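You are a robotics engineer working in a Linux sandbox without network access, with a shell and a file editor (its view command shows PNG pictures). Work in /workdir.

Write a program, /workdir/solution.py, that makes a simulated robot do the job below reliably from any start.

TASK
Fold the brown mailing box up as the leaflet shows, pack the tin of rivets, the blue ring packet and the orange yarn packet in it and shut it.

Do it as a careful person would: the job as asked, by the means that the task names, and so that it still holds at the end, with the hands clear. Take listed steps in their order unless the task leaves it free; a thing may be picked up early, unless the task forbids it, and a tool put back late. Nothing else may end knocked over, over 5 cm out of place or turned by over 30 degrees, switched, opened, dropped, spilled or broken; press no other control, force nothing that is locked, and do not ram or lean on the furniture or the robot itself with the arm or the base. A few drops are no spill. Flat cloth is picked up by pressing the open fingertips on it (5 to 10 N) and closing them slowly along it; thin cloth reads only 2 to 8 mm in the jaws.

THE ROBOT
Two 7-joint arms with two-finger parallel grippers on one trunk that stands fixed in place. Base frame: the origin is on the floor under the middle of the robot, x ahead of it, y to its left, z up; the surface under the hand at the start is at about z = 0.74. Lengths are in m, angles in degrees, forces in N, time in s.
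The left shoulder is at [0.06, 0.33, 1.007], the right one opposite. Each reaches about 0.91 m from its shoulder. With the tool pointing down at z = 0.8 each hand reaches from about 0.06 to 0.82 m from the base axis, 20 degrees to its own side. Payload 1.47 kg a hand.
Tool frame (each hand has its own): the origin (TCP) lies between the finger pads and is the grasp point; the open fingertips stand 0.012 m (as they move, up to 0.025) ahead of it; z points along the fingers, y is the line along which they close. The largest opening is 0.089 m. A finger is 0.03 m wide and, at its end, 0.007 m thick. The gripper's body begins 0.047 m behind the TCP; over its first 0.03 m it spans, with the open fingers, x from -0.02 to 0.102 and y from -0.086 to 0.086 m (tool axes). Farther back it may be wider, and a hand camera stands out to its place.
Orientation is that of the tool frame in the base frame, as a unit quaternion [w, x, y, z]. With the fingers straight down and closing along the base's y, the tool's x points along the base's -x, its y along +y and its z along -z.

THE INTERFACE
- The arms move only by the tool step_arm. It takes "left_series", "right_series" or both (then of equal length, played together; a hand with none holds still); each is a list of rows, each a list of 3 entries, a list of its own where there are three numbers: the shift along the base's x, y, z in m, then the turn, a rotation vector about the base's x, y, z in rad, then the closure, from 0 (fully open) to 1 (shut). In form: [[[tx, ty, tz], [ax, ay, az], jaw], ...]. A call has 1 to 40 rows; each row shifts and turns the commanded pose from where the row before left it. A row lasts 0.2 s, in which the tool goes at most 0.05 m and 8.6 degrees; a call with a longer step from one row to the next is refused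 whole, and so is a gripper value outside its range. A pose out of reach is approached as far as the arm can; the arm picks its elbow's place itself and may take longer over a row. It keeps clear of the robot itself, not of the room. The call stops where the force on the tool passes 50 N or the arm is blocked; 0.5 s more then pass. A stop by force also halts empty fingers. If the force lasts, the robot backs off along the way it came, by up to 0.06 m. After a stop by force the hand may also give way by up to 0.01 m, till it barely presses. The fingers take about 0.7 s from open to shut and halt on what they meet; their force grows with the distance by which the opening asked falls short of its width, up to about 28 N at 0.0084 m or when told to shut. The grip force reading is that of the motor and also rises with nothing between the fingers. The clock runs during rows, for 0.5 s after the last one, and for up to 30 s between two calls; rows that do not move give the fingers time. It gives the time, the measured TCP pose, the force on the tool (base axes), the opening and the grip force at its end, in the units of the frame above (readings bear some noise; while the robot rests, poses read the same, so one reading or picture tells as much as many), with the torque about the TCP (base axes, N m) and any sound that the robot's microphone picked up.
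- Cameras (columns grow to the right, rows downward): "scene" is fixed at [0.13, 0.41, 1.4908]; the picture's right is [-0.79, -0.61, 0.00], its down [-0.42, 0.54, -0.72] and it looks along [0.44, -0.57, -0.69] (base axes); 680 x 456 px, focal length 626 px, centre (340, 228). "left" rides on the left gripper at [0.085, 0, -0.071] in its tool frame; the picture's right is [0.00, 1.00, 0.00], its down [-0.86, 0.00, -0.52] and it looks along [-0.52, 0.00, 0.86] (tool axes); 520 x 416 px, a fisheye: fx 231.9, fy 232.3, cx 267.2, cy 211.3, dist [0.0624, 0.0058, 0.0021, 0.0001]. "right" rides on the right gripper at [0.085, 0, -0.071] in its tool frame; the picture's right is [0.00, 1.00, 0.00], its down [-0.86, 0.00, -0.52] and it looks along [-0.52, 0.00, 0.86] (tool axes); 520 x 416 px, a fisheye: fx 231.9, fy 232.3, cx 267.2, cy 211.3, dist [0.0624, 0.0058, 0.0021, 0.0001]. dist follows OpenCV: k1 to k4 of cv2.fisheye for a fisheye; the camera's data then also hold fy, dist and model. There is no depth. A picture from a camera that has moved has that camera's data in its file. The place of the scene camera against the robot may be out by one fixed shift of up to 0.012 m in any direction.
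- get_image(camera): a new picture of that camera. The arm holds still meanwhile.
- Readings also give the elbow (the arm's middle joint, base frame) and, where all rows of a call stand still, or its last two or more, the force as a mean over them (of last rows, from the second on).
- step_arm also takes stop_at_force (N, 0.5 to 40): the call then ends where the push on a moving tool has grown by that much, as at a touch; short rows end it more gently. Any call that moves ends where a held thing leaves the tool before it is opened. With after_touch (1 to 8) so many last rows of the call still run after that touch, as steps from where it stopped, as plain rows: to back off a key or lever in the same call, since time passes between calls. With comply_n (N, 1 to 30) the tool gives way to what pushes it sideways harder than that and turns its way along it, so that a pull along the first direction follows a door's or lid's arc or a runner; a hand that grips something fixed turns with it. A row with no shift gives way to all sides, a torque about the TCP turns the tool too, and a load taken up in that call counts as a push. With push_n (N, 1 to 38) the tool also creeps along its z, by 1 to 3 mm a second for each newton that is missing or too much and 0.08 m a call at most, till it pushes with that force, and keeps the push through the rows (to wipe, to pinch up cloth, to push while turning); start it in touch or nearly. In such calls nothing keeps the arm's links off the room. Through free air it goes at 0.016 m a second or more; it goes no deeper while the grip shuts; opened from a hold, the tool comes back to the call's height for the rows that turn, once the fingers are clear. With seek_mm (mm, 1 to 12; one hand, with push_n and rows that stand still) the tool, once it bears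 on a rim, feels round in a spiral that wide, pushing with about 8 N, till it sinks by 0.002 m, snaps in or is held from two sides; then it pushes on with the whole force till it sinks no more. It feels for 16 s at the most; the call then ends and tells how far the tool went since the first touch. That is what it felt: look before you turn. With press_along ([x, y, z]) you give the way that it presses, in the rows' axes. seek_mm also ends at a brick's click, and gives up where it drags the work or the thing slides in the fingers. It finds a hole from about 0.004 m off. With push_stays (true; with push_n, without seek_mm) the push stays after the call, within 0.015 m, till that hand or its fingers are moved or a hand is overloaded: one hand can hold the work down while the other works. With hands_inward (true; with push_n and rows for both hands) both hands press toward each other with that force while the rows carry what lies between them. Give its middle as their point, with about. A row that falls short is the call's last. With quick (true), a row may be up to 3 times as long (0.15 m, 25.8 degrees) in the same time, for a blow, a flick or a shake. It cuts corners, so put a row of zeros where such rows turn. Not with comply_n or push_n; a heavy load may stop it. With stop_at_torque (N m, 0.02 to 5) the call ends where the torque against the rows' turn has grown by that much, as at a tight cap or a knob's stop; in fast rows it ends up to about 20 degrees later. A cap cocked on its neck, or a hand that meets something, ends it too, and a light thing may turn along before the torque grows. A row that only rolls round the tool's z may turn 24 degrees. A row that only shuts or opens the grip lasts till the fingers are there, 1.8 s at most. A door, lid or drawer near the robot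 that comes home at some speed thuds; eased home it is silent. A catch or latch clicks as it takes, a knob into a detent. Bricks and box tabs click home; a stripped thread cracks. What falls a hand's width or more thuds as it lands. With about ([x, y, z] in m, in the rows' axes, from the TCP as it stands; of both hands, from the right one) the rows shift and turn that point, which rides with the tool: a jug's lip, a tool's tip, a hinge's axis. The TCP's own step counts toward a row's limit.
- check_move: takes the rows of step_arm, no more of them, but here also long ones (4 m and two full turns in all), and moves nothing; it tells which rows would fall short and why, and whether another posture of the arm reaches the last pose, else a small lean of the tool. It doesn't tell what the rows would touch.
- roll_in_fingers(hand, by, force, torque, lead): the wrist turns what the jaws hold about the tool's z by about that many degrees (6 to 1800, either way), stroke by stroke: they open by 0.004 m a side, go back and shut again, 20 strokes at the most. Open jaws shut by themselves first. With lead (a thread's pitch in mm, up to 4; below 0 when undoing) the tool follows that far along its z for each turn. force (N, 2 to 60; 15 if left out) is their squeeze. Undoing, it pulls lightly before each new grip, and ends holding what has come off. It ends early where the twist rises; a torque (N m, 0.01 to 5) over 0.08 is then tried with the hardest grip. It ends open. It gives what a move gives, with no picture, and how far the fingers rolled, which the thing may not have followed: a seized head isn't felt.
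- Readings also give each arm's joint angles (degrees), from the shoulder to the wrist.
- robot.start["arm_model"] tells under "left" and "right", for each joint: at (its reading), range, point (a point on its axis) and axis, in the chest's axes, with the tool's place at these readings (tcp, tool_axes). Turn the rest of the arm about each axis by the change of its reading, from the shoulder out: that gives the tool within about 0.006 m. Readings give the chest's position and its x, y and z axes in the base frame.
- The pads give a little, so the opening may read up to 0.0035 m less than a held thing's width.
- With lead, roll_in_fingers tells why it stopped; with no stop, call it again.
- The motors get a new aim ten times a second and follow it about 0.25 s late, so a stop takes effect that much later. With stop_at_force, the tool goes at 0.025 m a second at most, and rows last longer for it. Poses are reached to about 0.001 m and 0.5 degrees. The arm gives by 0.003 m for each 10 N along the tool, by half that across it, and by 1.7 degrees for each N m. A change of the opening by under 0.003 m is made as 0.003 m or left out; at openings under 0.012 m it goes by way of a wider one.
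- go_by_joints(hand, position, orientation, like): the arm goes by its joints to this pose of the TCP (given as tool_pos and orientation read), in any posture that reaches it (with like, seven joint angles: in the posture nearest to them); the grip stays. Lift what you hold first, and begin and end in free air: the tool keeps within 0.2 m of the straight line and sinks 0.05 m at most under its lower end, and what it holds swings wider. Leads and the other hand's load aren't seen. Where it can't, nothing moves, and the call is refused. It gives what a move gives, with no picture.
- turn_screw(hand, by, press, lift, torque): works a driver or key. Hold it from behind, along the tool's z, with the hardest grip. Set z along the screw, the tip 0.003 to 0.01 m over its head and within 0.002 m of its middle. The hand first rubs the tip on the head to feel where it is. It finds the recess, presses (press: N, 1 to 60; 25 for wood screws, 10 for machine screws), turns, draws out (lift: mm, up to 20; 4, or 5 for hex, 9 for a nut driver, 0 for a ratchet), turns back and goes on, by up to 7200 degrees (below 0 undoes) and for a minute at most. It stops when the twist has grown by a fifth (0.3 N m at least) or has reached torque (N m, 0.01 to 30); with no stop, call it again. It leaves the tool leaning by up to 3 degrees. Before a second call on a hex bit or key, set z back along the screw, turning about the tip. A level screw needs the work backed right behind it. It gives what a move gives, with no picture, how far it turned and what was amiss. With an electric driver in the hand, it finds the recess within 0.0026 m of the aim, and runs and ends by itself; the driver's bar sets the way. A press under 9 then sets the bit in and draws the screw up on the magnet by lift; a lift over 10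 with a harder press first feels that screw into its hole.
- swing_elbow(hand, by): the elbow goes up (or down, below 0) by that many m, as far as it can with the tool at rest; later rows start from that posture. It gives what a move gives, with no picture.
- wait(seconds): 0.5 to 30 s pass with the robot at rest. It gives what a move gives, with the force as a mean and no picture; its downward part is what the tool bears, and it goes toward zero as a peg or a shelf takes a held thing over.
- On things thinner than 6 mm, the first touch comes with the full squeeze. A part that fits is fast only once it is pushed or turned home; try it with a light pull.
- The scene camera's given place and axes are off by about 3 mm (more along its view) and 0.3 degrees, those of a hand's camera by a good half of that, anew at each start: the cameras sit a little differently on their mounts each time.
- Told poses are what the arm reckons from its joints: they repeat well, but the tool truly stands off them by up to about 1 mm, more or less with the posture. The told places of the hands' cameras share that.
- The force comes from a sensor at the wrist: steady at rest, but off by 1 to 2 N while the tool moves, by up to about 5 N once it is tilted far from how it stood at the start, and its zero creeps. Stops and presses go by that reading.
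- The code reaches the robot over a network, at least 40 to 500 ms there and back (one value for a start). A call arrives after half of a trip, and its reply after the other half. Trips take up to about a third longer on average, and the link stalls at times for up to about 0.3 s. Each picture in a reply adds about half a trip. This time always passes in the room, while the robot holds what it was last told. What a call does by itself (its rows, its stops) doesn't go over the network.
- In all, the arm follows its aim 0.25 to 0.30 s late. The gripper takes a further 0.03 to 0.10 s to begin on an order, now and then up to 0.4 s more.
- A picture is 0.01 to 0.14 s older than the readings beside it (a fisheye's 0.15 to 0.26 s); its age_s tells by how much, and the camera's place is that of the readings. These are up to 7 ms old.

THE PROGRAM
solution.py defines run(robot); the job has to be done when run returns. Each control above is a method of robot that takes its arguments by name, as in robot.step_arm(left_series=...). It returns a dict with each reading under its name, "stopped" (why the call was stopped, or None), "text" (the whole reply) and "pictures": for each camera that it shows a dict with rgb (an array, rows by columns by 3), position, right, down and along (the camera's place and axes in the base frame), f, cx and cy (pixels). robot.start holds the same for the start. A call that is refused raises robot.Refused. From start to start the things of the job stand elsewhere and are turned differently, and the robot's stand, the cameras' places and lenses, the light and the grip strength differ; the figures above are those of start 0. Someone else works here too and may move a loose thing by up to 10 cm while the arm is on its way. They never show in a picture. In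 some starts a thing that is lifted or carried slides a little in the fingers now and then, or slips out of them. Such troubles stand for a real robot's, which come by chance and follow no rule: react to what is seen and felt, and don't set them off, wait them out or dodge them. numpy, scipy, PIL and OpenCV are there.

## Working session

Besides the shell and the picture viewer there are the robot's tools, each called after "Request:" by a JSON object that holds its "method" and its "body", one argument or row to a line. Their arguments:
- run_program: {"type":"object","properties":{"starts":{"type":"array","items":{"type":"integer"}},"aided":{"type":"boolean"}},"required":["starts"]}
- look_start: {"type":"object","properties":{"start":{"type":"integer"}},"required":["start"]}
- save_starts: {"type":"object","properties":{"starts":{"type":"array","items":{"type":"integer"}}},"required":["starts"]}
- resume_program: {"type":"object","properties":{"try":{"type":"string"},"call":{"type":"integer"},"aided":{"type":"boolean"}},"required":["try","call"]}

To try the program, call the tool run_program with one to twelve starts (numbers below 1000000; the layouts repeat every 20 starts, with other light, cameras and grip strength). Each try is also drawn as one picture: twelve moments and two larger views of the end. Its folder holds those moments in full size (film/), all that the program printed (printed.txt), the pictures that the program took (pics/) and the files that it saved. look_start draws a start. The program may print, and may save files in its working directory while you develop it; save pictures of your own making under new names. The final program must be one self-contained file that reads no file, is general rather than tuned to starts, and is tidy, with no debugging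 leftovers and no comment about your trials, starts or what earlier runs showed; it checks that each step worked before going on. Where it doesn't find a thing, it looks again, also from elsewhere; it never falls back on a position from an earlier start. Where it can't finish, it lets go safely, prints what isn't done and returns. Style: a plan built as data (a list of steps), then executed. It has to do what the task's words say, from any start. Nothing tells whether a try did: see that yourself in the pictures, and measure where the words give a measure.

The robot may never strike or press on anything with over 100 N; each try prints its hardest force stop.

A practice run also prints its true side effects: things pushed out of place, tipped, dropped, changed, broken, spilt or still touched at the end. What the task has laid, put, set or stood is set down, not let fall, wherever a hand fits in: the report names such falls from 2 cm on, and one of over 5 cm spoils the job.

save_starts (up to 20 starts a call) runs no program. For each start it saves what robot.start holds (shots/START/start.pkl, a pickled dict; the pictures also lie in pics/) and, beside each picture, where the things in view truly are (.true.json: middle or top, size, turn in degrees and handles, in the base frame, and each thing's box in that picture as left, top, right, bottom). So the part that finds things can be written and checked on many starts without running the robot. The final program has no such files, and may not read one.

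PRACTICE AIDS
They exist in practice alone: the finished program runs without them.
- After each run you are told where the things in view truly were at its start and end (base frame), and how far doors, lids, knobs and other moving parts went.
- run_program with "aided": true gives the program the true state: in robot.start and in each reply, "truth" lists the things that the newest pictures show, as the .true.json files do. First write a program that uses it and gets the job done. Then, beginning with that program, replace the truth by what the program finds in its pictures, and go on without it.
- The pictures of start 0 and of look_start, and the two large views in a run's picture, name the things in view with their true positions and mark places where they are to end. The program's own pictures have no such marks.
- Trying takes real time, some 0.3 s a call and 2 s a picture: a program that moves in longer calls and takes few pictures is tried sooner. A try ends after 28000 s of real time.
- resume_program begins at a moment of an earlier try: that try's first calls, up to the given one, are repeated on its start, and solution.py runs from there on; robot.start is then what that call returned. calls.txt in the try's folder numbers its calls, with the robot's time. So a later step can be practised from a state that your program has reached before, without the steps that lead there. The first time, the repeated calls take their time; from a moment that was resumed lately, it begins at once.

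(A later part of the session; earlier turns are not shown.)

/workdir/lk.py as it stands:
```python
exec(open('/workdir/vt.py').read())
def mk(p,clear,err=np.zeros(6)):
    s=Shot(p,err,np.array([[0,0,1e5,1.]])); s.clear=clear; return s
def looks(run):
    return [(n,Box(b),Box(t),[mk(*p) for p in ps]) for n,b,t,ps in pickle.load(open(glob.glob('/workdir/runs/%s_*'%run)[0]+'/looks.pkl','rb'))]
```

```bash
cd /workdir; cat src/f_plan.py src/dev.py src/b_vision.py; cat sum.sh logs.sh tr.sh t9.sh ed.py
```

```text
# ---------------------------------------------------------------- the plan

# result gives for each crease the angle it should spring back to, and the least and the most that will do.
Step = namedtuple("Step", "name action settings result")
TRIES = 3

SIDE_FOLD = dict(spot=(0, -18), lean=22, camera=BACK, lift_at=12, push_at=35, over=133, pause=8)
WING_FOLD = dict(spot=(0, 168), lean=17, camera=BACK, lift_at=202, push_at=226, over=165, pause=8)
FLAP_FOLD = dict(spot=(24, 175), lean=17, camera=FAR, lift_at=-35, push_at=-35, over=120, pause=2, gap=34)
SQUARE = (90, 90, 90)

PLAN = [
    Step("find the blank", survey, {}, {}),
    Step("bring the blank within reach", slide, dict(inset=140, margin=35, y=-130), {}),
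    Step("calibrate the cameras", calibrate, {}, {}),
    Step("fold up the near side", fold_up, dict(panel="near side", **SIDE_FOLD), {"near side": (75, 62, 100)}),
    Step("fold up the far side", fold_up, dict(panel="far side", **SIDE_FOLD), {"far side": (75, 62, 100)}),
    Step("fold in the back ears", fold_ears, dict(end=BACK, over=155, pause=6),
         {"near back ear": (88, 50, 130), "far back ear": (88, 50, 130)}),
    Step("fold in the front ears", fold_ears, dict(end=FRONT, over=138, pause=4),
         {"near front ear": (79, 50, 130), "far front ear": (79, 50, 130)}),
    Step("fold up the front wall", raise_front, {}, {"front wall": (50, 25, 75), "wall top": (10, -20, 70)}),
    Step("bring the front within reach", bring_near, dict(spot=(-45, -73), reach=685, y=-130), {}),
    Step("roll the front over and lock its tabs", roll_wall, {},
         {"front wall": (90, 75, 125), "wall top": SQUARE, "inner wall": SQUARE, "near side": SQUARE,
          "far side": SQUARE, "near front ear": SQUARE, "far front ear": SQUARE}),
    Step("bring the lid within reach", bring_near, dict(spot=(0, 168), reach=735, y=-90), {}),
    Step("crease the back wall", crease_back_wall, {}, {"tilt": (40, 25, 60)}),
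    Step("fold up the near wing", fold_up, dict(panel="near wing", **WING_FOLD), {"near wing": (95, 80, 125)}),
    Step("fold up the far wing", fold_up, dict(panel="far wing", **WING_FOLD), {"far wing": (95, 80, 125)}),
    Step("fold up the lid's flap", fold_up, dict(panel="flap", **FLAP_FOLD), {"flap": (65, 45, 100)}),
    Step("set the tray down", lower_tray, {}, {"tilt": (0, -6, 6), "back wall": (41, 25, 70)}),
    Step("pack the tin of rivets", pack, dict(item=TIN, spot=(-33, 24), camera=FAR), {}),
    Step("pack the blue ring packet", pack, dict(item=BLUE, spot=(33, 22), camera=FAR), {}),
    Step("pack the orange yarn packet", pack, dict(item=ORANGE, spot=(-8, -31), camera=FRONT), {}),
    Step("shut the lid", shut_lid, {}, {"back wall": SQUARE, "lid": (90, 84, 100), "flap": SQUARE}),
]


def carry_out(job, step):
    """Do a step and check what came of it, a few times if need be. Tells whether it is done."""
    measured = [name for name, (_, least, most) in step.result.items() if least < most]
    for attempt in range(TRIES):
        try:
            if attempt:
                let_go(job)
                job.look(measured)
            step.action(job, **step.settings)
            job.box = job.box.but({name: angles[0] for name, angles in step.result.items()})
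            if measured:
                job.look(measured)
            for name in measured:
                if not step.result[name][1] <= job.box[name] <= step.result[name][2]:
                    raise Setback(f"the {name} stands at {job.box[name]:.0f} degrees")
            return True
        except (Setback, job.hands.robot.Refused) as trouble:
            print(f"Could not {step.name}: {trouble}")
    return False


def run(robot):
    job = Job(robot)
    for number, step in enumerate(PLAN):
        if not carry_out(job, step):
            print("Not done:", "; ".join(rest.name for rest in PLAN[number:]))
            with suppress(Setback, robot.Refused):
                let_go(job)
            return
    print("The box is folded, packed and shut.")


# ======================= DEV HOOKS (never in the final file)
import pickle, glob, copy, builtins, time, traceback
np.set_printoptions(suppress=True, linewidth=220, precision=1)
def log(*a):
    with open('log.txt','a') as f: builtins.print(*a,file=f)
print=log
TN={'near side':'right side','far side':'left side','near front ear':'right front ear','far front ear':'left front ear','near back ear':'right back ear','far back ear':'left back ear','front wall':'front wall','wall top':'wall top','inner wall':'inner wall','back wall':'back wall','lid':'lid','near wing':'right lid wing','far wing':'left lid wing','flap':'lid flap'}
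AB=lambda n:n if n in('lid','flap','tilt') else ''.join(w[0] for w in n.split())
PIV={'right side':(76.5,0),'left side':(-76.5,0),'front wall':(0,-76.5),'back wall':(0,76.5)}
class Spy:
    def __init__(s,robot,n=0): s._r=robot; s.n=n; s.start=robot.start; s.Refused=robot.Refused; s.T={}; s.reset(); s.job=None; s.trace=False; s.last=None
    def reset(s): s.j6=[999,999]; s.j5=[0,0]; s.cl=999; s.F=[0,0]; s.j7=[0,0]; s.j4=[999,999]
    def __getattr__(s,k):
        f=getattr(s._r,k)
        def g(**kw):
            s.n+=1; r=f(**kw); s.last=r if k!='get_image' else s.last
            for t in r.get('truth') or []: s.T[t['name']]=t
            for i,h in enumerate(HANDS):
                q=r.get(h+'_joint angles')
                if q: s.j6[i]=min(s.j6[i],q[5]); s.j5[i]=max(s.j5[i],abs(q[4])); s.j7[i]=max(s.j7[i],abs(q[6])); s.j4[i]=min(s.j4[i],q[3]); s.F[i]=max(s.F[i],np.linalg.norm(r[h+'_wrist_force']))
            x=[l[:200] for l in r.get('text','').split('\n') if ('heard' in l or 'stopped' in l or 'reach' in l) and not l.startswith('stops so far') and 'as much as was asked' not in l]
            if x: log('    @%d'%s.n,x)
            if s.trace and k in('step_arm','wait'): s.state('   @%d'%s.n,True)
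            return r
        return g
    def true_box(s):
        b=s.T.get('brown mailing box')
        if not b: return None
        out=Box({n:s.T['brown mailing box '+m]['now'] for n,m in TN.items() if 'now' in s.T.get('brown mailing box '+m,{})})
        yaw=b['yaw']; tilt=b['tilt']; c=np.array(b['centre'])*1000
        a,d=s.T.get('brown mailing box right side'),s.T.get('brown mailing box left side')
        if a and d:
            v=np.array(a['pivot'])-d['pivot']; y2=np.degrees(np.arctan2(v[1],v[0]))
            if abs(wrap(y2-yaw))<1: yaw=yaw+wrap(y2-yaw)/2
        o=c-turn(UP,yaw)@tipped((0,0,1.5),tilt)
        out.update(x=o[0],y=o[1],yaw=yaw,tilt=tilt); out['back wall']=out['back wall']-tilt
        return out
    def state(s,tag,hands=False):
        t=s.true_box(); b=s.job.box; o=''
        if hands:
            for h in HANDS:
                H=s.job.hands; H.reading=s.last; p=H.pose(h); tip=b.local(p.place+p.axes[:,2]*tip_reach(p.gap))
                if tip[2]<190: o+='%s%s g%.0f F%s '%(h[0],np.round(tip),p.gap,H.force(h)@b.axes)+(str(vec(*s.last[h+'_joint angles'])) if h in JOINTS else '')
        if t:
            o+='err%s %.1f '%(b.local(t.origin)[:2],wrap(t['yaw']-b['yaw']))
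            o+=' '.join('%s=%.0f'%(AB(n),t[n])+('/%.0f'%b[n] if not hands and abs(b[n]-t[n])>4 else '') for n in (SHOW if hands and SHOW else list(TN)+['tilt']) if (abs(t[n])>1.5 or abs(b[n])>4) and not (b[n]==90 and abs(t[n]-90)<2.5))
            o+=''.join(' %s%s'%(i.name[0],np.round(t.local(from_robot(s.T[i.name]['centre']))).astype(int)) for i in ITEMS if i.name in s.T and np.abs(t.local(from_robot(s.T[i.name]['centre']))).max()<100)
        else: o+=' '.join('%s=%.0f'%(AB(n),b[n]) for n in list(TN)+['tilt'] if abs(b[n])>1 and b[n]!=90)
        log(tag,o)
_in_steps=in_steps
def in_steps(start,stops,step,swing):
    fr=_in_steps(start,stops,step,swing)
    for f in fr:
        A,B=(hand_balls({**start,**f}[h]) for h in HANDS)
        SPY.cl=min(SPY.cl,(np.linalg.norm(A[:,None,:3]-B[None,:,:3],axis=2)-A[:,3][:,None]-B[:,3][None]).min())
    return fr
_move=Hands.move
def split(self,step=45,swing=8,still=0,touch=None,**ways):
    n=len(next(iter(ways.values())))
    if not (SPY.trace and SPLIT) or touch or n<2: return _move(self,step,swing,still,touch,**ways)
    for k in range(n): _move(self,step,swing,still if k==n-1 else 0,None,**{h:[w[k]] for h,w in ways.items()})
Hands.move=split; SPLIT=True
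_agreement=agreement
def agreement(box,charts):
    a=_agreement(box,charts); SPY.agree.append(round(float(a),2))
    SPY.looks.append((SPY.n,dict(box),dict(SPY.true_box() or {}),[(c.shot.picture,c.shot.clear,SPY.job.hands.mounting[h].copy()) for c,h in zip(charts,HANDS)])); return a
_me=mounting_errors
def mounting_errors(box,shots):
    t0=time.time(); e=_me(box,shots); log('   mount',{h:np.round(v,2).tolist() for h,v in e.items()},'%.0fs'%(time.time()-t0))
    pickle.dump((dict(box),dict(SPY.true_box() or {}),{h:[(s.picture,s.clear) for s in v] for h,v in shots.items()}),open('calib.pkl','wb')); return e
_sight=sight
def sight(item,shots,middle,reach):
    r=_sight(item,shots,middle,reach); t=SPY.T.get(item.name)
    SPY.sights.append((SPY.n,item.name,middle,reach,t,[(s.picture,np.packbits(s.clear),s.eye,s.axes) for s in shots]))
    o='none' if r is None else '%s y%.0f m%.2f'%(np.round(r.place[:2]),r.yaw%180,r.misfit)
    if t and r: o+=' err%s z%.0f y%.0f t%.0f'%(np.array(t['centre'][:2])*1000-r.place[:2],t['centre'][2]*1000-740,t['yaw']%180,t['tilt'])
    if VERBOSE or r is None or (t and np.abs(np.array(t['centre'][:2])*1000-r.place[:2]).max()>6): log('      see',item.name[:4],reach,o)
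    return r
VERBOSE=False; SHOW=None; JOINTS=()
def run(robot):
    global SPY
    first=0; SPY=Spy(robot); SPY.agree=[]; SPY.looks=[]; SPY.sights=[]
    if RESUME:
        m,first=min(((pickle.load(open('/workdir/runs/%s/marks.pkl'%r,'rb'))[k],k) for r,k in RESUME),key=lambda c:abs(c[0]['reading']['time']-robot.start['time']))
        SPY.n=m['n']; SPY.T=m['T']; SPY.start={**m['reading'],**robot.start,'arm_model':m['arms'],'chest position':[0,0,1.0068]}
    job=Job(SPY); SPY.job=job; SPY.last=SPY.start; marks={}
    if RESUME:
        job.hands.aim={h:Pose(*a) for h,a in m['aim'].items()}; job.box=Box(m['box'])
        for k,v in m['rest'].items(): setattr(job,k,v)
        job.hands.mounting=m['mount']; job.shots=[Shot(p,m['mount'][k],np.vstack([hand_balls(job.hands.pose(h)) for h in HANDS])) for p,k in zip(m['shots'],HANDS)]
    try:
        for number,step in list(enumerate(PLAN))[first:LAST+1]:
            marks[number]=copy.deepcopy(dict(n=SPY.n,mount=job.hands.mounting,T=SPY.T,arms=SPY.start['arm_model'],reading={k:v for k,v in job.hands.reading.items() if k!='pictures'},aim={h:tuple(a) for h,a in job.hands.aim.items()},box=dict(job.box),shots=[s.picture for s in job.shots],rest={k:v for k,v in vars(job).items() if k not in('hands','box','shots')}))
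            pickle.dump(marks,open('marks.pkl','wb'))
            SPY.reset(); SPY.agree=[]; SPY.trace=number in TRACE; n0=SPY.n
            ok=carry_out(job,step); SPY.trace=False
            SPY.state('%d %s @%d t%.0f [%.0f %.0f %.0f] ag%s cl%.0f F%.0f/%.0f j4 %.0f/%.0f j5 %.0f/%.0f j6 %.0f/%.0f j7 %.0f/%.0f |'%(number,step.name[-16:],n0,job.hands.reading['time'],job.box['x'],job.box['y'],job.box['yaw'],SPY.agree,SPY.cl,*SPY.F,*SPY.j4,*SPY.j5,*SPY.j6,*SPY.j7))
            if not ok: log('GAVE UP'); break
        else:
            marks[number+1]=copy.deepcopy(dict(n=SPY.n,mount=job.hands.mounting,T=SPY.T,arms=SPY.start['arm_model'],reading={k:v for k,v in job.hands.reading.items() if k!='pictures'},aim={h:tuple(a) for h,a in job.hands.aim.items()},box=dict(job.box),shots=[s.picture for s in job.shots],rest={k:v for k,v in vars(job).items() if k not in('hands','box','shots')}))
            pickle.dump(marks,open('marks.pkl','wb')); log('END @%d'%SPY.n)
    except Exception: log(traceback.format_exc())
    pickle.dump(SPY.looks,open('looks.pkl','wb')); pickle.dump(SPY.sights,open('sights.pkl','wb'))

# ---------------------------------------------------------------- seeing

PLACE = ("x", "y", "yaw")


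def project(picture, eye, axes, points):
    """Pixels of world points in a hand camera's fisheye picture."""
    x, y, z = np.moveaxis((points - eye) @ axes, -1, 0)
    radius = np.maximum(np.hypot(x, y), 1e-9)
    theta = np.arctan2(radius, z)
    scale = theta * np.polyval([*picture["dist"][::-1], 1], theta ** 2) / radius
    return np.stack([picture["cx"] + picture["f"] * x * scale,
                     picture["cy"] + picture["fy"] * y * scale], -1).astype(np.float32)


def remounted(eye, axes, error):
    """A camera's place and axes after a shift and a turn in its own axes."""
    return eye + axes @ error[:3], axes @ Rotation.from_rotvec(np.radians(error[3:])).as_matrix()


class Shot:
    """A hand camera's picture, balanced to a grey table, and where the robot doesn't hide it."""

    def __init__(self, picture, error, balls):
        self.picture = picture
        told = np.column_stack([picture[axis] for axis in ("right", "down", "along")])
        self.eye, self.axes = remounted(from_robot(picture["position"]), told, error)
        rgb = cv2.GaussianBlur(picture["rgb"].astype(np.float32), (0, 0), 0.6) + 4
        rows, columns = np.indices(rgb.shape[:2])
        self.clear = ((np.hypot(columns - picture["cx"], rows - picture["cy"]) < 255) & (rows < 335)).astype(np.uint8)
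        spans = np.linalg.norm(balls[:, :3] - self.eye, axis=1)
        for ball, span, pixel in zip(balls, spans, self.pixels(balls[:, :3])):
            if ball[3] < 0.3 * span or span > 130:
                radius = picture["f"] * np.arcsin(min(1.0, (1.1 * ball[3] + 2) / span))
                cv2.circle(self.clear, (int(pixel[0]), int(pixel[1])), int(radius), 0, -1)
        seen = rgb[self.clear > 0]
        seen = seen[seen.min(1) > 0.6 * np.median(seen.min(1))]
        warmth = np.log(seen[:, 0] / seen[:, 2])
        grey = np.percentile(seen[np.abs(warmth - np.percentile(warmth, 20)) < 0.08], 70, axis=0)
        self.rgb = (rgb / grey).astype(np.float32)

    def pixels(self, points):
        return project(self.picture, self.eye, self.axes, points)


class Chart:
    """A shot laid out on a level plane, as a map seen from above."""

    def __init__(self, shot, low, high, step, height=0.0):
        self.shot, self.low, self.step, self.height = shot, np.asarray(low, float)[:2], step, height
        x, y = np.meshgrid(np.arange(low[0], high[0], step), np.arange(low[1], high[1], step))
        self.points = np.dstack([x, y, np.full_like(x, height)])
        pixels = shot.pixels(self.points)
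        self.rgb = cv2.remap(shot.rgb, pixels, None, cv2.INTER_LINEAR, borderValue=(1, 1, 1))
        self.seen = cv2.remap(shot.clear, pixels, None, cv2.INTER_NEAREST) > 0
        self.warmth = np.log(self.rgb[..., 0] / self.rgb[..., 2])
        self.trust = (np.clip((self.rgb[..., 0] - 0.1) / 0.1, 0, 1) * self.seen).astype(np.float32)
        self.brown = np.clip((self.warmth - 0.28) / 0.16, -1, 1) * self.trust
        self.detail = ((shot.eye[2] - height) ** 2 / ((self.points - shot.eye) ** 2).sum(2)).astype(np.float32)

    def cover(self, solids):
        """What convex solids hide of the plane from the camera, as a mask from 0 to 1."""
        mask, eye = np.zeros(self.seen.shape, np.uint8), self.shot.eye
        for solid in solids:
            stretch = (eye[2] - self.height) / np.maximum(eye[2] - solid[:, 2:], 20)
            pixels = (eye[:2] + (solid[:, :2] - eye[:2]) * stretch - self.low) / self.step
            cv2.fillConvexPoly(mask, cv2.convexHull((pixels * 16).astype(np.int32)), 255, cv2.LINE_AA, 4)
        return mask.astype(np.float32) / 255

    def misfit(self, solids, blur):
        """How much more or less brown there is than these solids would make."""
        excess = (self.brown - self.trust * (2 * self.cover(solids) - 1)) * self.detail
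        return cv2.GaussianBlur(excess, (0, 0), blur / self.step).ravel() * self.step * np.sqrt(blur / 60)


def charts_round(box, shots, margin, step):
    charts, corners = [], np.vstack(box.slabs())
    for shot in shots:
        stretch = shot.eye[2] / np.maximum(shot.eye[2] - corners[:, 2:], 0.4 * shot.eye[2])
        shadow = shot.eye[:2] + (corners[:, :2] - shot.eye[:2]) * stretch
        charts.append(Chart(shot, shadow.min(0) - margin, shadow.max(0) + margin, step))
    return charts


def least_misfit(misfit, start, spread, rounds):
    """The values near these, by about their spread, that make a misfit least (Gauss-Newton)."""
    change, units = np.zeros(len(start)), np.eye(len(start))
    for _ in range(rounds):
        values = start + change * spread
        slope = np.array([misfit(values + unit * spread / 2) - misfit(values - unit * spread / 2) for unit in units])
        change -= np.linalg.solve(slope @ slope.T + units, slope @ misfit(values) + change)
    return start + change * spread


def fit(box, charts, creases, blur):
    """The box with its place and these creases changed to suit the pictures."""
    names = (*PLACE, *creases)

    def misfit(values):
        slabs = box.but(dict(zip(names, values))).slabs()
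        return np.concatenate([chart.misfit(slabs, blur) for chart in charts])

    spread = blur * vec(1.5, 1.5, 0.5, *[3] * len(creases))
    return box.but(dict(zip(names, least_misfit(misfit, vec(*(box[name] for name in names)), spread, 4))))


def mounting_errors(box, shots):
    """How each camera sits on its hand, from its shots of the flat blank out of several directions."""
    charts = {hand: charts_round(box, shots[hand], 25, 1.5) for hand in HANDS}

    def misfit(values):
        slabs, parts = box.but(dict(zip(PLACE, values))).slabs(), []
        for hand, error in zip(HANDS, values[3:].reshape(2, 6)):
            for chart in charts[hand]:
                shot = chart.shot
                eye, axes = remounted(shot.eye, shot.axes, error)
                parts.append(chart.misfit([shot.eye + (slab - eye) @ axes @ shot.axes.T for slab in slabs], 3))
        return np.concatenate(parts)

    start = vec(*(box[name] for name in PLACE), *np.zeros(12))
    values = least_misfit(misfit, start, vec(4, 4, 1, *[2, 2, 2.5, 0.3, 0.3, 0.3] * 2), 4)
    return dict(zip(HANDS, values[3:].reshape(2, 6)))


def scan(box, charts, name):
    """The box with that angle of a crease which suits the pictures best; in doubt, the one it has."""
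    def merit(guess):
        brown = sum(np.vdot(chart.cover(guess.slabs()), chart.brown) * chart.step ** 2 for chart in charts)
        return brown - 4 * abs(guess[name] - box[name])

    return max([box] + [box.but({name: float(angle)}) for angle in range(0, 121, 6)], key=merit)


def agreement(box, charts):
    """The share of the outline's rim that is brown within and not brown without."""
    good = total = 0.0
    for chart in charts:
        inside = (chart.cover(box.slabs()) > 0.5).astype(np.uint8)
        for side, sign in ((inside, 1), (1 - inside, -1)):
            depth = cv2.distanceTransform(side, cv2.DIST_L2, 3) * chart.step
            rim = chart.brown[(depth > 3) & (depth < 9)] * sign
            good, total = good + (rim > 0.2).sum(), total + (np.abs(rim) > 0.2).sum()
    return good / total if total * charts[0].step ** 2 > 3000 else 0.0


def search(box, shots, yaws):
    """The place on the whole table that suits a box of this shape best."""
    step, half = 4.0, 340
    charts = [Chart(shot, (-150, -1050), (1200, 750), step) for shot in shots]
    brown = sum(chart.brown for chart in charts) / np.maximum(sum(chart.seen for chart in charts), 1)
    stencil = Chart(shots[0], box.origin - half, box.origin + half, step)
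    best = (-np.inf, box)
    for yaw in yaws:
        inside = stencil.cover(box.but({"yaw": yaw}).slabs())
        rim = cv2.dilate(inside, np.ones((11, 11))) - inside
        match = cv2.matchTemplate(brown.astype(np.float32), inside - 2 * rim, cv2.TM_CCORR)
        _, value, _, corner = cv2.minMaxLoc(match)
        x, y = charts[0].low + np.array(corner) * step + half
        if value > best[0]:
            best = (value, box.but({"x": x, "y": y, "yaw": yaw}))
    return best[1]


def table_edge(shots, beyond):
    """The x of the table's front edge, short of a place that is on the table."""
    xs, steps = np.arange(100.0, beyond, 4), []
    for shot in shots:
        chart = Chart(shot, (xs[0], -450), (beyond, 350), 4)
        light = np.where(chart.seen & (np.abs(chart.warmth) < 0.3), np.log(chart.rgb.mean(2)), np.nan)
        steps.append(light[:, 6:] - light[:, :-6])
    steps = np.vstack(steps)
    known = np.isfinite(steps).sum(0)
    if known.max() < 40:
        raise Setback("the table's edge is not in view")
    rising = ((steps > 0.15).sum(0) > 0.6 * known) & (known >= 40)
    return xs[3:-3][rising].max() if rising.any() else xs[3:-3][known >= 40].min()


def clutter(box, shots, edge):
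    """Points of the coloured things that lie on the table to the left of the box."""
    points = []
    for shot in shots:
        chart = Chart(shot, (edge, box["y"]), (edge + 500, 450), 4)
        coloured = chart.seen & (np.abs(chart.warmth) > 0.45) & (chart.rgb.max(2) > 0.25)
        own = cv2.dilate(chart.cover(box.slabs()), np.ones((7, 7))) > 0
        others = cv2.morphologyEx((coloured & ~own).astype(np.uint8), cv2.MORPH_OPEN, np.ones((3, 3)))
        points.append(chart.points[others > 0][:, :2])
    return np.vstack(points)



# The colours are told by differences of linear light, which glare leaves as they are.

def yellow(r, g, b):
    return (np.abs(r - g) < 0.7 * (g - b)) & (g - b > 0.4 * np.minimum(g, 1.5) + 0.02)


def blue(r, g, b):
    return (b - r > 0.3 * np.minimum(b, 1) + 0.02) & (b - g > 0.2 * np.minimum(b, 1))


def orange(r, g, b):
    strength = (r - g) * ((r - g > 1.7 * (g - b)) & (r - g < 8 * (g - b)))
    return (strength > max(0.7, 0.45 * strength.max())) | ((strength > 0) & (b < 0.085 * r))


# size and patch are the sides of an item and of its coloured part, which is seen at height above its foot.
Item = namedtuple("Item", "name size patch height colour")
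TIN = Item("tin of rivets", (47, 47), (32, 32), 17, yellow)
BLUE = Item("blue ring packet", (52, 40), (52, 40), 9, blue)
ORANGE = Item("orange yarn packet", (48, 42), (48, 42), 9, orange)
ITEMS = (TIN, BLUE, ORANGE)
BOARD = 6

Sighting = namedtuple("Sighting", "place yaw misfit")


def sight(item, shots, middle, reach):
    """The best match for an item within reach of a point, with the azimuth of its long side, or None."""
    found, step = [], 1.0 if reach < 150 else 2.0
    for shot in shots:
        chart = Chart(shot, middle - reach, middle + reach, step, BOARD + item.height)
        mask = (item.colour(*cv2.split(chart.rgb ** 2.2)) & chart.seen).astype(np.uint8)
        for operation, width in ((cv2.MORPH_CLOSE, 17), (cv2.MORPH_OPEN, 9)):
            mask = cv2.morphologyEx(mask, operation, cv2.getStructuringElement(cv2.MORPH_ELLIPSE, (int(width / step) | 1,) * 2))
        for outline in cv2.findContours(mask, cv2.RETR_EXTERNAL, cv2.CHAIN_APPROX_SIMPLE)[0]:
            centre, sides, yaw = cv2.minAreaRect(outline)
            place = vec(*(chart.low + step * np.array(centre)), 0)
            for quarter in (0, 90):
                # A packet's side adds to its patch toward the camera.
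                slant = [abs((shot.eye - place) @ level(yaw + quarter + way)) / shot.eye[2] for way in (0, 90)]
                expected = np.array(item.patch) + 2 * (17 - item.height) * np.array(slant)
                misfit = np.abs(step * (np.roll(sides, quarter // 90) + 1) / expected - 1).max()
                found.append(Sighting(place, yaw + quarter, misfit))
    return min((each for each in found if each.misfit < 0.3), key=lambda each: each.misfit, default=None)
#!/bin/sh
# sum.sh N : only troubles and the last step of the last N runs
for d in $(ls -d /workdir/runs/*|sort -V|tail -${1:-1}); do echo "== $(basename $d)"; grep -v -e mount -e '^   @' -e 'click, click' -e 'left the tool' $d/log.txt | awk '/^[0-9]+ /{last=$0; if(p){print; last=""}; p=0; next} /^END|^GAVE/{if(last)print last; print; next} {print; p=1}' | sed -e 's/ j4.*|/ |/' -e 's/  */ /g' -e 's/(the readings are.*//' | cut -c1-${2:-200}; done
#!/bin/sh
for d in $(ls -d /workdir/runs/*|sort -V|tail -${1:-1}); do echo "== $(basename $d)"; cut -c1-${2:-260} $d/log.txt; done
#!/bin/sh
# tr.sh RUN FROM TO : compact trace
awk -v a=$2 -v b=$3 '{n=$1; sub("@","",n); if ($1 !~ /^@/ || (n+0>=a && n+0<=b)) print}' /workdir/runs/$1/log.txt | sed -e 's/\.\([] ]\)/\1/g' -e 's/  */ /g' -e 's/\[ /[/g' -e 's/ \]/]/g' | cut -c1-${4:-170}
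#!/bin/sh
./tr.sh $1 $2 ${3:-999} | grep -v 'left the tool' | sed "s/err\[\([^ ]*\) \([^]]*\)\] [-0-9.]*/e\2/" | grep -v '^ @[0-9]* e'
def sub(p,*pairs):
    p='/workdir/src/'+p; s=open(p).read()
    for a,b in pairs:
        assert a in s,a
        s=s.replace(a,b)
    open(p,'w').write(s)
```

```bash
cd /workdir; ls runs | tail -12; ./t9.sh 055_start0 0 | cut -c1-190 | tail -70
```

```text
051_start8
051_start9
052_start3
053_start9
054_start0
054_start17
054_start3
054_start4
054_start7
054_start8
054_start9
055_start0
 @182 l[-2 -164 109] g0 F[0.3 -0.5 0.4] r[2 75 69] g89 F[0.1 0.1 0.2] e-0.1 ns=70 fw=48 wt=1 iw=23
 @183 l[-2 -164 109] g0 F[0.3 -0.6 0.4] r[2 75 57] g89 F[0 0 0.3] e-0.1 ns=70 fw=48 wt=1 iw=23
 @184 l[-1 -164 110] g0 F[0.3 -0.5 0.4] r[1 74 32] g92 F[4.6 1.3 12.9] e-0.1 ns=92 fw=45 wt=1 iw=23
 @185 l[-1 -164 110] g0 F[0.3 -0.6 0.3] r[1 74 32] g92 F[5.6 1.8 15.5] e-0.1 ns=92 fw=45 wt=1 iw=23
 @186 l[-1 -164 110] g0 F[0.2 -0.5 0.3] r[0 74 32] g92 F[5.3 1.2 16.8] e-0.1 ns=92 fw=45 wt=1 iw=23
 @187 l[-1 -164 110] g0 F[0.3 -0.6 0.3] r[-0 74 32] g92 F[6.1 1.6 18.7] e-0.1 ns=92 fw=45 wt=1 iw=23
 @188 l[-2 -165 50] g0 F[0.2 -0.2 0.6] r[-0 73 32] g92 F[5.3 1.5 18.7] e-0.1 ns=92 fw=45 wt=1 iw=23
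 @189 l[-0 -35 17] g0 F[-0.4 1.6 3] r[-1 73 32] g92 F[3.8 0.9 17.8] e-0.2 ns=92 fw=90 wt=67 iw=86
 @190 l[-0 -38 15] g0 F[0.5 2 0.4] r[-1 73 32] g92 F[2.9 0.3 17.2] e-1.2 ns=92 fw=90 wt=67 iw=90
 @191 l[-1 -109 110] g0 F[0.1 -0.2 0.4] r[-1 73 32] g92 F[2.6 0.1 16.8] e-1.2 ns=92 fw=52 wt=37 iw=51
 @192 l[-45 -82 52] g86 F[0.1 -0.3 0.5] r[-1 73 32] g92 F[2.6 0.1 17.2] e-1.2 ns=92 fw=52 wt=37 iw=51
 @193 l[-45 -64 54] g78 F[0.3 -1 0.5] r[-2 73 32] g92 F[2.3 0.1 16.9] e-1.2 ns=92 fw=60 wt=37 iw=51
 @194 l[-45 -52 51] g62 F[-0.7 -2.2 0.3] r[-2 73 32] g92 F[2.3 0.2 16.9] e-1.2 ns=92 fw=87 wt=37 iw=50
 @195 l[-45 -55 43] g50 F[1.2 -1.9 1.5] r[-2 73 32] g92 F[2 0.5 16.7] e-0.2 ns=92 fw=87 wt=41 iw=56
 @196 l[-45 -56 30] g46 F[1.2 -0.7 1.6] r[-2 73 32] g92 F[2 0.4 16.7] e-0.2 ns=92 fw=87 wt=50 iw=66
 @197 l[-46 -60 20] g37 F[-0.2 -0.5 2.2] r[-2 73 32] g92 F[2 0.3 16.7] e-0.2 ns=92 fw=86 wt=59 iw=78
 @198 l[-46 -65 13] g26 F[-0.8 1.5 0.9] r[-2 73 32] g92 F[1.8 0.2 16.7] e-0.2 ns=92 fw=87 wt=63 iw=92
 @199 l[-46 -69 10] g17 F[0.3 -0.1 2.6] r[-2 73 32] g92 F[1.8 0.3 16.5] e-0.2 ns=92 fw=89 wt=62 iw=106
 @200 l[-46 -72 9] g11 F[-0.4 -0.7 1.9] r[-2 73 32] g92 F[1.7 0.2 16.5] e-0.2 ns=92 fw=90 wt=63 iw=115
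 @201 l[-46 -73 9] g9 F[-2.2 -1.3 1.8] r[-2 73 32] g92 F[1.8 0.3 16.6] e-0.2 ns=92 fw=90 wt=63 iw=117
 @202 l[-45 -72 9] g9 F[-0.5 -0 1.7] r[64 -69 67] g0 F[0 -0.1 -0.1] e0.8 ns=92 fw=90 wt=63 iw=116
 @203 l[-45 -72 9] g9 F[0.6 -1.1 2.9] r[63 -68 57] g0 F[0 -0.2 0.1] e0.8 ns=92 fw=90 wt=63 iw=116
 @204 l[-45 -72 9] g9 F[-1.1 -0.6 1.9] r[64 -69 50] g0 F[4.7 3.1 10.9] e0.8 ns=92 fw=90 wt=64 iw=116
 @205 l[-46 -72 9] g9 F[-2.2 -1.2 1.4] r[63 -69 50] g0 F[7.2 4.8 16.5] e0.8 ns=92 fw=90 wt=64 iw=116
 @206 l[-46 -72 9] g9 F[-2.6 -1.3 1.4] r[63 -69 49] g0 F[7.8 5.2 19.8] e-0.2 ns=92 fw=90 wt=64 iw=116
 @207 l[-46 -72 9] g9 F[3.2 -4.4 10.9] r[63 -69 49] g0 F[6.7 4.7 18.9] e-0.2 ns=92 fw=90 wt=64 iw=116
 @208 l[-46 -72 9] g9 F[4.6 -6.3 15.1] r[62 -69 50] g0 F[6 4.5 18.4] e-0.2 ns=92 fw=90 wt=64 iw=115
 @209 l[-47 -72 9] g9 F[6.9 -8 19.3] r[62 -69 50] g0 F[5.3 4.7 17.9] e-0.2 ns=92 fw=90 wt=65 iw=115
 @210 l[-47 -72 8] g10 F[2.2 -5.3 16.7] r[62 -70 50] g0 F[6 3.8 18.4] e0.8 ns=92 fw=90 wt=68 iw=112
 @211 l[-47 -72 6] g10 F[1.2 -4.6 12.4] r[62 -69 49] g0 F[5.3 4.4 18.6] e0.7 ns=92 fw=90 wt=69 iw=111
 @212 l[-48 -71 6] g10 F[1 -4.2 13.5] r[61 -70 49] g0 F[5.2 3.9 17.8] e0.7 ns=92 fw=90 wt=70 iw=110
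 @213 l[-48 -71 5] g10 F[0.8 -4.7 11.7] r[61 -69 49] g0 F[4.8 3.9 17.6] e0.7 ns=92 fw=90 wt=70 iw=110
 @214 l[-48 -72 4] g10 F[-2.4 -2.7 9.9] r[61 -69 49] g0 F[4.5 3.6 17.5] e0.7 ns=92 fw=90 wt=70 iw=110
 @215 l[-48 -72 4] g9 F[-0.5 -3.4 2.7] r[61 -70 49] g0 F[4.7 3.4 17.7] e0.7 ns=92 fw=90 wt=71 iw=110
 @216 ['heard: click, click']
 @216 l[-48 -72 14] g80 F[0.1 -0.4 -0.1] r[61 -70 48] g0 F[3.1 2.3 15.3] e-0.3 ns=89 fw=89 wt=81 iw=98
 @217 l[-48 -72 14] g80 F[0.2 -0.3 -0.1] r[60 -72 48] g0 F[5.5 2.5 23.4] e-0.3 ns=89 fw=89 wt=81 iw=98 tilt=2
 @218 l[-48 -72 14] g80 F[0.1 -0.3 0] r[60 -72 48] g0 F[6.7 2.6 26.2] e-0.4 ns=89 fw=89 wt=85 iw=94 tilt=3
 @219 ['right hand out of reach, approached as far as the arm can: row 4 (row 4: the arm would meet the other arm; short by 0.005 m and 0.0 degrees)']
 @219 l[-48 -72 14] g80 F[0.1 -0.4 -0.1] r[63 -68 95] g0 F[0.1 0 -0.1] e-0.2 ns=89 fw=89 wt=86 iw=93
Could not roll the front over and lock its tabs: a pose was out of reach
9 nd lock its tabs @179 t468 [550 -123 177] ag[] cl4 F22/28 j4 66/111 j5 18/18 j6 38/29 j7 114/114 | e-0.2 ns=89/72 fs=89/73 nfe=90/76 ffe=90/76 nbe=90/85 f
GAVE UP
```

```bash
cd /workdir; ls start0/pics; ls runs/054_start0 runs/054_start0/film | head -40; cat t6.py | head -40
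```

```text
000_left.json
000_left.png
000_right.json
000_right.png
000_scene.json
000_scene.png
runs/054_start0:
calib.pkl
calls.txt
film
film.png
log.txt
looks.pkl
marks.pkl
pics
printed.txt
sights.pkl
solution.py

runs/054_start0/film:
00_0s.png
01_26s.png
02_50s.png
03_74s.png
04_98s.png
05_126s.png
06_160s.png
07_204s.png
08_253s.png
09_320s.png
10_398s.png
11_475s.png
exec(open('/workdir/lk.py').read())
def sights(run):
    out=[]
    for n,name,mid,reach,t,ps in pickle.load(open(f'/workdir/runs/{run}/sights.pkl','rb')):
        shots=[]
        for p,c,eye,axes in ps:
            s=mk(p,np.unpackbits(c).reshape(416,520)); s.eye,s.axes=eye,axes; shots.append(s)
        out.append((n,name,mid,reach,t,shots))
    return out
if __name__=='__main__':
    S=sights('045_start3'); ims=[]
    for k in (1,2,5):
        n,name,mid,reach,t,shots=S[k]; ims.append(shots[0].picture['rgb'])
    for k in (1,2,5):
        n,name,mid,reach,t,shots=S[k]
        c=Chart(shots[0],(440,-60),(700,150),.5,15); hue=np.log(c.rgb[...,:2]/c.rgb[...,1:]); im=draw(c)
        m=sum(cv2.inRange(hue,*it.hues)//255*v for it,v in zip(ITEMS,(80,160,250)))
        im2=np.dstack([m.T[::-1,::-1]]*3); ims.append(cv2.resize(np.hstack([im,im2]),None,fx=.62,fy=.62))
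        print(np.median(hue[190:230,260:300].reshape(-1,2),0))
    save(ims,3)
```

```bash
cd /workdir; for r in 052_start3 053_start9; do echo == $r; ./t9.sh $r 0 | cut -c1-150 | sed -e 's/ r\[[^]]*\] g[0-9]* F\[[^]]*\]//' | awk '/l\[-?[0-9] /' | head -42; done; grep -n "hook(" runs/052_start3/solution.py runs/053_start9/solution.py | cut -c1-200
```

```text
== 052_start3
 @147 l[0 -148 63] g62 F[0.1 -0.5 0.1] e-1.3 ns=70
 @148 l[0 -147 11] g62 F[0.2 -0.2 0.1] e-1.3 ns=70
 @149 l[0 -147 4] g63 F[0.5 -0.7 3.5] e-1.3 ns=70
 @150 l[-1 -139 4] g65 F[2.2 -9.3 7.3] e-1.3 ns=70
 @151 l[-0 -140 5] g64 F[-1.6 -5.4 0] e-1.3 ns=70
 @152 l[-1 -139 14] g64 F[-0.5 -6.4 0.4] e-1.3 ns=70 fw=3 wt=3 iw=3
 @153 l[-1 -138 22] g64 F[0.1 -6.9 0.6] e-1.3 ns=70 fw=6 wt=6 iw=5
 @154 l[-1 -143 38] g64 F[-0.2 -7.4 0.9] e-1.3 ns=70 fw=5 wt=7 iw=6
 @155 l[-3 -139 39] g66 F[1 -16 3.5] e0.7 ns=70 wt=11 iw=12
 @156 l[-0 -115 60] g62 F[0.1 -0.2 0] e-0.3 ns=70 iw=14
 @157 l[-1 -93 78] g62 F[-0.2 -0.3 -0.2] e-0.3 ns=70 iw=14
 @158 l[-0 -59 84] g62 F[-0.1 -0.2 -0.1] e-0.3 ns=70 iw=14
 @159 l[-0 -39 86] g62 F[-0.4 0 -0.3] e-0.3 ns=70 iw=14
 @160 l[-1 -25 85] g62 F[1.2 -6.9 2.4] e-0.3 ns=70 iw=14
 @161 l[-1 -25 85] g62 F[1.1 -7 2.1] e-0.3 ns=70 iw=14
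 @162 l[0 -59 88] g62 F[-0.1 -0.1 -0.4] e-0.3 ns=70 iw=14
 @163 l[0 -89 84] g62 F[-0.2 -0.3 0.1] e-0.3 ns=70 iw=14
 @164 l[-0 -133 76] g62 F[0.2 0.1 -0.1] e-0.3 ns=70 iw=14
 @165 l[0 -134 126] g62 F[-0.1 -0.1 -0.2] e-0.3 ns=70 iw=14
 @185 l[0 -147 62] g62 F[0.1 0.1 0] e-1.1 ns=70 wt=-0 iw=14
 @186 l[-0 -148 11] g62 F[0.1 -0 -0.4] e-1.1 ns=70 wt=-0 iw=14
 @187 l[-0 -147 4] g63 F[1.6 -1 4.1] e-1.1 ns=70 wt=-0 iw=14
 @188 l[-1 -138 4] g64 F[0.7 -6.4 5.9] e-1.1 ns=70 wt=-0 iw=14
 @189 l[-1 -138 6] g64 F[-1.4 -5.6 1.1] e-1.1 ns=70 wt=1 iw=15
 @190 l[-1 -135 14] g63 F[-0.1 -4.6 0.7] e-1.1 ns=70 wt=5 iw=22
 @191 l[-1 -132 23] g63 F[-1.2 -3.6 1] e-1.1 ns=70 fw=4 wt=7 iw=25
 @192 l[-1 -135 39] g63 F[0.2 -1 0] e-1.1 ns=70 fw=6 wt=5 iw=22
 @193 l[-0 -129 40] g63 F[-0 -1.4 -0.3] e-1.1 ns=70 fw=8 wt=7 iw=24
 @194 l[0 -116 60] g62 F[0.6 -1 -1.1] e-1.1 ns=70 fw=21 wt=9 iw=27
 @195 l[0 -93 78] g63 F[0.5 -1.8 -0.7] e-1.1 ns=70 fw=42 wt=9 iw=28
 @196 l[0 -60 85] g63 F[0.2 -1.8 0.4] e-1.1 ns=70 fw=67 wt=9 iw=28
 @197 l[0 -40 86] g63 F[-0.3 -1.6 0.6] e-1.1 ns=70 fw=82 wt=8 iw=26
 @198 l[-1 -26 85] g62 F[2 -8.5 4] e-1.1 ns=70 fw=93 wt=8 iw=26
 @199 l[-1 -26 85] g62 F[1.1 -7.7 2.7] e-1.1 ns=70 fw=93 wt=8 iw=26
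 @200 l[0 -60 88] g62 F[-0.1 -0.6 0.3] e-1.1 ns=70 fw=73 wt=4 iw=20
 @201 l[0 -89 84] g62 F[0 0.1 0.9] e-1.1 ns=70 fw=54 wt=3 iw=17
 @202 l[1 -134 75] g62 F[-0.2 -0.3 0.1] e-1.1 ns=70 fw=51 wt=2 iw=17
 @203 l[0 -134 126] g62 F[0 0.4 0] e-1.1 ns=70 fw=51 wt=2 iw=17
 @210 l[0 -163 110] g0 F[-0.4 0 0.3] e-0.7 ns=70 fw=51 wt=2 iw=17
 @211 l[0 -163 110] g0 F[-0 -0.4 -0.2] e-0.7 ns=70 fw=51 wt=2 iw=17
 @212 l[0 -163 110] g0 F[0.1 -0 0.1] e-0.7 ns=74 fw=51 wt=2 iw=17
 @213 l[0 -163 110] g0 F[-0.1 -0.1 -0.1] e-0.7 ns=92 fw=48 wt=2 iw=17
== 053_start9
 @38 l[2 -17 60] g0 F[0.2 -0.2 -0.1] [18.3 12.1 23.2 134.4 31.1 23.3 102.7]e0.8 
 @39 l[1 -18 9] g0 F[-0.1 -0.4 0.4] [18.3 20.7 24.1 134.1 33.6 15.2 98.1]e0.7 
 @40 l[1 -18 8] g0 F[1.6 -1.7 6.3] [18.4 20.7 24.1 134.1 33.6 15.1 98.1]e0.7 
 @41 l[1 -18 8] g0 F[2.7 -2.6 14.1] [18.4 20.8 24.1 134.1 33.6 14.8 98]e0.7 
 @42 l[0 -18 8] g0 F[5.3 -3.3 21.6] [18.3 20.9 24.2 134.2 33.8 14.5 97.8]e0.7 
 @43 l[1 -18 8] g0 F[2.7 -0.7 21.9] [17.9 20.9 24.8 134.5 34.3 14 97.1]e0.7 
 @44 l[0 -18 8] g0 F[1.6 -0.5 22.9] [17.8 20.8 25 134.6 34.5 13.7 96.9]e0.7 
 @45 l[1 -18 8] g0 F[2 -0.4 23.3] [17.8 20.8 25 134.6 34.5 13.7 96.9]r[98 12 63] g62 F[0 -0.4 0] e0.7 
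 @46 l[0 -18 8] g0 F[1.7 -0.4 22.9] [17.8 20.9 25 134.6 34.5 13.7 96.9]r[98 12 11] g62 F[-0.1 -0.5 0] e0.7 
 @47 l[0 -18 8] g0 F[1.3 -0.3 22.8] [17.8 20.9 25 134.6 34.5 13.7 96.8]r[88 11 3] g64 F[7.1 1.6 10.3] e0.7 
 @48 l[0 -18 9] g0 F[0.3 -0.7 2.1] [17.6 20.6 25.3 135.1 35.2 13 96.4]r[86 11 3] g63 F[0.3 2.5 4.2] e0.7 
runs/052_start3/solution.py:874:    def hook(y, z):
runs/052_start3/solution.py:884:    hands.above(left=hook(-165, 0), right=on_ears(0))
runs/052_start3/solution.py:885:    hands.move(left=[hook(-165, 110)], right=[on_ears(70)])
runs/052_start3/solution.py:892:    hands.go("left", hook(-165, 50))
runs/052_start3/solution.py:893:    hands.go("left", hook(-138, 58), hook(-110, 68), hook(-80, 66), hook(-58, 57), hook(-42, 49), hook(-25, 44),
runs/052_start3/solution.py:894:             hook(-21, 36), hook(-25, 28), hook(-32, 20), hook(-39, 15), step=6, still=1)
runs/052_start3/solution.py:896:    hands.go("left", hook(-28, 26), hook(-22, 40), hook(-30, 58), hook(-55, 76), hook(-75, 90), hook(-110, 110), step=10)
runs/053_start9/solution.py:874:    def hook(y, z):
runs/053_start9/solution.py:884:    hands.above(left=hook(-165, 0), right=on_ears(0))
runs/053_start9/solution.py:885:    hands.move(left=[hook(-165, 110)], right=[on_ears(70)])
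runs/053_start9/solution.py:892:    hands.go("left", hook(-165, 50))
runs/053_start9/solution.py:893:    hands.go("left", hook(-138, 58), hook(-110, 68), hook(-80, 66), hook(-58, 57), hook(-42, 49), hook(-25, 44),
runs/053_start9/solution.py:894:             hook(-21, 36), hook(-25, 28), hook(-32, 20), hook(-39, 15), step=6, still=1)
runs/053_start9/solution.py:896:    hands.go("left", hook(-28, 26), hook(-22, 40), hook(-30, 58), hook(-55, 76), hook(-75, 90), hook(-110, 110), step=10)
```

```bash
cd /workdir; for r in 052_start3; do echo == $r; ./t9.sh $r 214 | cut -c1-150 | sed -e 's/ r\[[^]]*\] g[0-9]* F\[[^]]*\]//' | head -62; done
```

```text
== 052_start3
Could not fold up the front wall: the front wall stands at -3 degrees
7 p the front wall @137 t366 [410 -223 181] ag[1.0, 1.0, 0.99] cl10 F17/24 j4 96/136 j5 41/36 j6 3/22 j7 58/99 | e-0.7 ns=70 fs=70 nfe=78 ffe=79 nbe=9
 @214 l[0 -163 111] g0 F[-0.2 -0.3 0.1] e-0.7 ns=92 fw=48 wt=2 iw=17
 @215 l[0 -163 111] g0 F[-0.3 -0.2 -0.2] e-0.7 ns=92 fw=48 wt=2 iw=17
 @216 l[0 -163 111] g0 F[-0.2 -0.2 0.1] e-0.7 ns=92 fw=48 wt=2 iw=17
 @217 l[-0 -163 51] g0 F[-0.2 0.1 0.1] e-0.7 ns=92 fw=48 wt=2 iw=17
 @218 l[0 -136 58] g0 F[0.1 -0.1 0] e-0.7 ns=92 fw=50 wt=2 iw=17
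 @219 l[-0 -109 68] g0 F[-0.2 -0.9 -0.1] e-0.7 ns=92 fw=72 wt=2 iw=17
 @220 l[0 -80 66] g0 F[0.4 -4.2 1.3] e-0.7 ns=92 fw=90 wt=11 iw=28
 @221 l[-0 -57 60] g0 F[-0.5 -2.3 2.9] e-0.7 ns=92 fw=91 wt=36 iw=37
 @222 l[-0 -40 53] g0 F[-0.3 -2 5.2] e-0.7 ns=92 fw=91 wt=63 iw=32
 @223 l[1 -23 46] g0 F[-0.1 -0.6 3.2] e-0.7 ns=92 fw=90 wt=69 iw=35
 @224 l[1 -19 39] g0 F[0.3 -0.3 3.5] e-0.7 ns=92 fw=90 wt=70 iw=42
 @225 l[1 -21 32] g0 F[-1.1 1.3 3.3] e-0.7 ns=92 fw=90 wt=71 iw=52
 @226 l[1 -28 23] g0 F[-0.6 1.2 3.1] e-0.7 ns=92 fw=90 wt=71 iw=67
 @227 l[1 -36 17] g0 F[0.1 2 2.5] e-0.7 ns=92 fw=90 wt=71 iw=81
 @228 l[0 -37 16] g0 F[0.6 1.3 1.3] e-0.7 ns=92 fw=90 wt=71 iw=84
 @229 l[1 -26 26] g0 F[-0.5 0.4 1.9] e-0.7 ns=92 fw=88 wt=65 iw=70
 @230 l[1 -20 41] g0 F[0.1 -0.2 0.3] e-0.7 ns=92 fw=52 wt=40 iw=47
 @231 l[0 -28 58] g0 F[-0 -0.3 0] e-0.7 ns=92 fw=52 wt=40 iw=47
 @232 l[1 -53 76] g0 F[0.1 -0.1 0.3] e-0.7 ns=92 fw=52 wt=40 iw=47
 @233 l[1 -73 90] g0 F[0.3 -0.1 -0.2] e-0.7 ns=92 fw=52 wt=40 iw=47
 @234 l[1 -108 110] g0 F[0.1 -0.1 0.5] e-0.7 ns=92 fw=52 wt=40 iw=47
 @235 l[0 -80 114] g86 F[0.4 -0.1 0.1] e-0.7 ns=92 fw=52 wt=40 iw=47
 @236 l[-0 -81 53] g86 F[0.2 0.1 0.5] e-0.7 ns=92 fw=51 wt=40 iw=47
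 @237 l[1 -63 54] g78 F[0.1 -1 -0.2] e-0.7 ns=92 fw=62 wt=40 iw=47
 @238 l[-0 -51 52] g62 F[0.1 -2.3 1] e-0.7 ns=92 fw=88 wt=40 iw=46
 @239 l[0 -54 43] g51 F[0.5 -1.4 1.7] e-0.7 ns=92 fw=90 wt=43 iw=49
 @240 l[0 -56 31] g46 F[-1.6 -1.4 2] e-0.7 ns=92 fw=90 wt=52 iw=60
 @241 l[-0 -60 21] g37 F[-0.8 -1.1 1] e-0.7 ns=91 fw=90 wt=62 iw=71
 @242 l[-0 -60 20] g37 F[-0.1 0.8 1.8] e-0.7 ns=92 fw=89 wt=63 iw=73
 @243 l[0 -67 13] g26 F[0 0.9 1.1] e-1.7 ns=91 fw=87 wt=67 iw=88
 @244 l[0 -66 13] g27 F[-0.7 -0.1 0.6] e-1.7 ns=92 fw=87 wt=67 iw=87
 @245 l[0 -70 11] g19 F[1.1 -3.4 3.9] e-1.7 ns=92 fw=89 wt=66 iw=101
 @246 l[0 -74 9] g10 F[-1.7 -2.1 0.3] e-1.7 ns=92 fw=90 wt=66 iw=112
 @247 l[0 -74 9] g10 F[-0.5 -3.4 1.3] e-0.7 ns=92 fw=90 wt=67 iw=113
 @248 l[0 -73 9] g9 F[0.3 -0.4 0.1] e0.3 ns=91 fw=90 wt=67 iw=113
 @249 l[0 -72 9] g9 F[0.5 -0.1 1.6] e0.3 ns=91 fw=90 wt=67 iw=113
 @250 l[0 -72 9] g45 F[-0 -0.5 0.3] e-10.8 ns=86 fw=81 wt=45 iw=76
 @251 l[0 -73 80] g46 F[-0.2 -0.3 -0.3] e-21.4 ns=84 fw=78 wt=40 iw=72 tilt=12
 @252 l[0 -70 71] g42 F[0 0 0] e-13.5 ns=84 fw=81 wt=16 iw=99 tilt=8
 @253 l[-1 -70 57] g42 F[0.3 -0.3 -0.2] e-13.3 ns=84 fw=81 wt=14 iw=101 tilt=7
 @254 l[-0 -70 31] g42 F[-0.3 0.1 0.5] e-12 ns=85 fw=82 wt=14 iw=104 tilt=5
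Could not roll the front over and lock its tabs: the tabs did not click into their slots
 @255 l[-0 -70 34] g62 F[-0.5 -0.2 0.4] e2.2 ns=74 fw=56 wt=28 iw=65
 @264 l[1 -165 110] g0 F[-0.2 0.2 0.8] e2.3 ns=74 fw=52 wt=28 iw=65
 @265 l[1 -165 110] g0 F[-0.2 0 0.6] e2.3 ns=74 fw=52 wt=28 iw=65
 @266 l[1 -165 110] g0 F[-0.2 0.2 0.6] e2.3 ns=78 fw=52 wt=28 iw=65
 @267 l[1 -165 111] g0 F[-0.2 0.3 0.5] e2.3 ns=92 fw=49 wt=28 iw=65
 @268 l[1 -165 111] g0 F[0 0.1 0.4] e2.3 ns=92 fw=49 wt=28 iw=65
 @269 l[1 -165 111] g0 F[-0.1 0.2 0.7] e2.3 ns=92 fw=49 wt=28 iw=65
 @270 l[1 -165 111] g0 F[-0.2 0.1 0.6] e2.3 ns=92 fw=49 wt=28 iw=65
 @271 l[1 -165 50] g0 F[-0.6 0.2 0.8] e2.3 ns=92 fw=49 wt=28 iw=65
 @272 l[0 -138 58] g0 F[-0.2 0.1 0.4] e2.3 ns=92 fw=49 wt=28 iw=65
 @273 l[1 -110 68] g0 F[-0.5 -0.2 0.2] e2.3 ns=92 fw=49 wt=28 iw=65
 @274 l[1 -79 67] g0 F[-0 -0.1 0.4] e2.3 ns=92 fw=49 wt=32 iw=65
 @275 l[0 -57 58] g0 F[-0.1 0.1 0.6] e2.3 ns=92 fw=56 wt=39 iw=72
 @276 l[0 -42 50] g0 F[-0.7 -0.5 2.2] e2.3 ns=92 fw=61 wt=44 iw=79
 @277 l[0 -25 45] g0 F[-0.3 0.1 0.4] e2.3 ns=92 fw=52 wt=35 iw=65
 @278 l[-0 -21 36] g0 F[-0.1 0.2 0.3] e2.3 ns=92 fw=52 wt=35 iw=65
 @279 l[1 -24 28] g0 F[-0.4 -0.1 0.4] e2.3 ns=92 fw=52 wt=35 iw=65
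 @280 l[1 -32 21] g0 F[-0.1 0.2 0.5] e2.3 ns=92 fw=52 wt=35 iw=65
```

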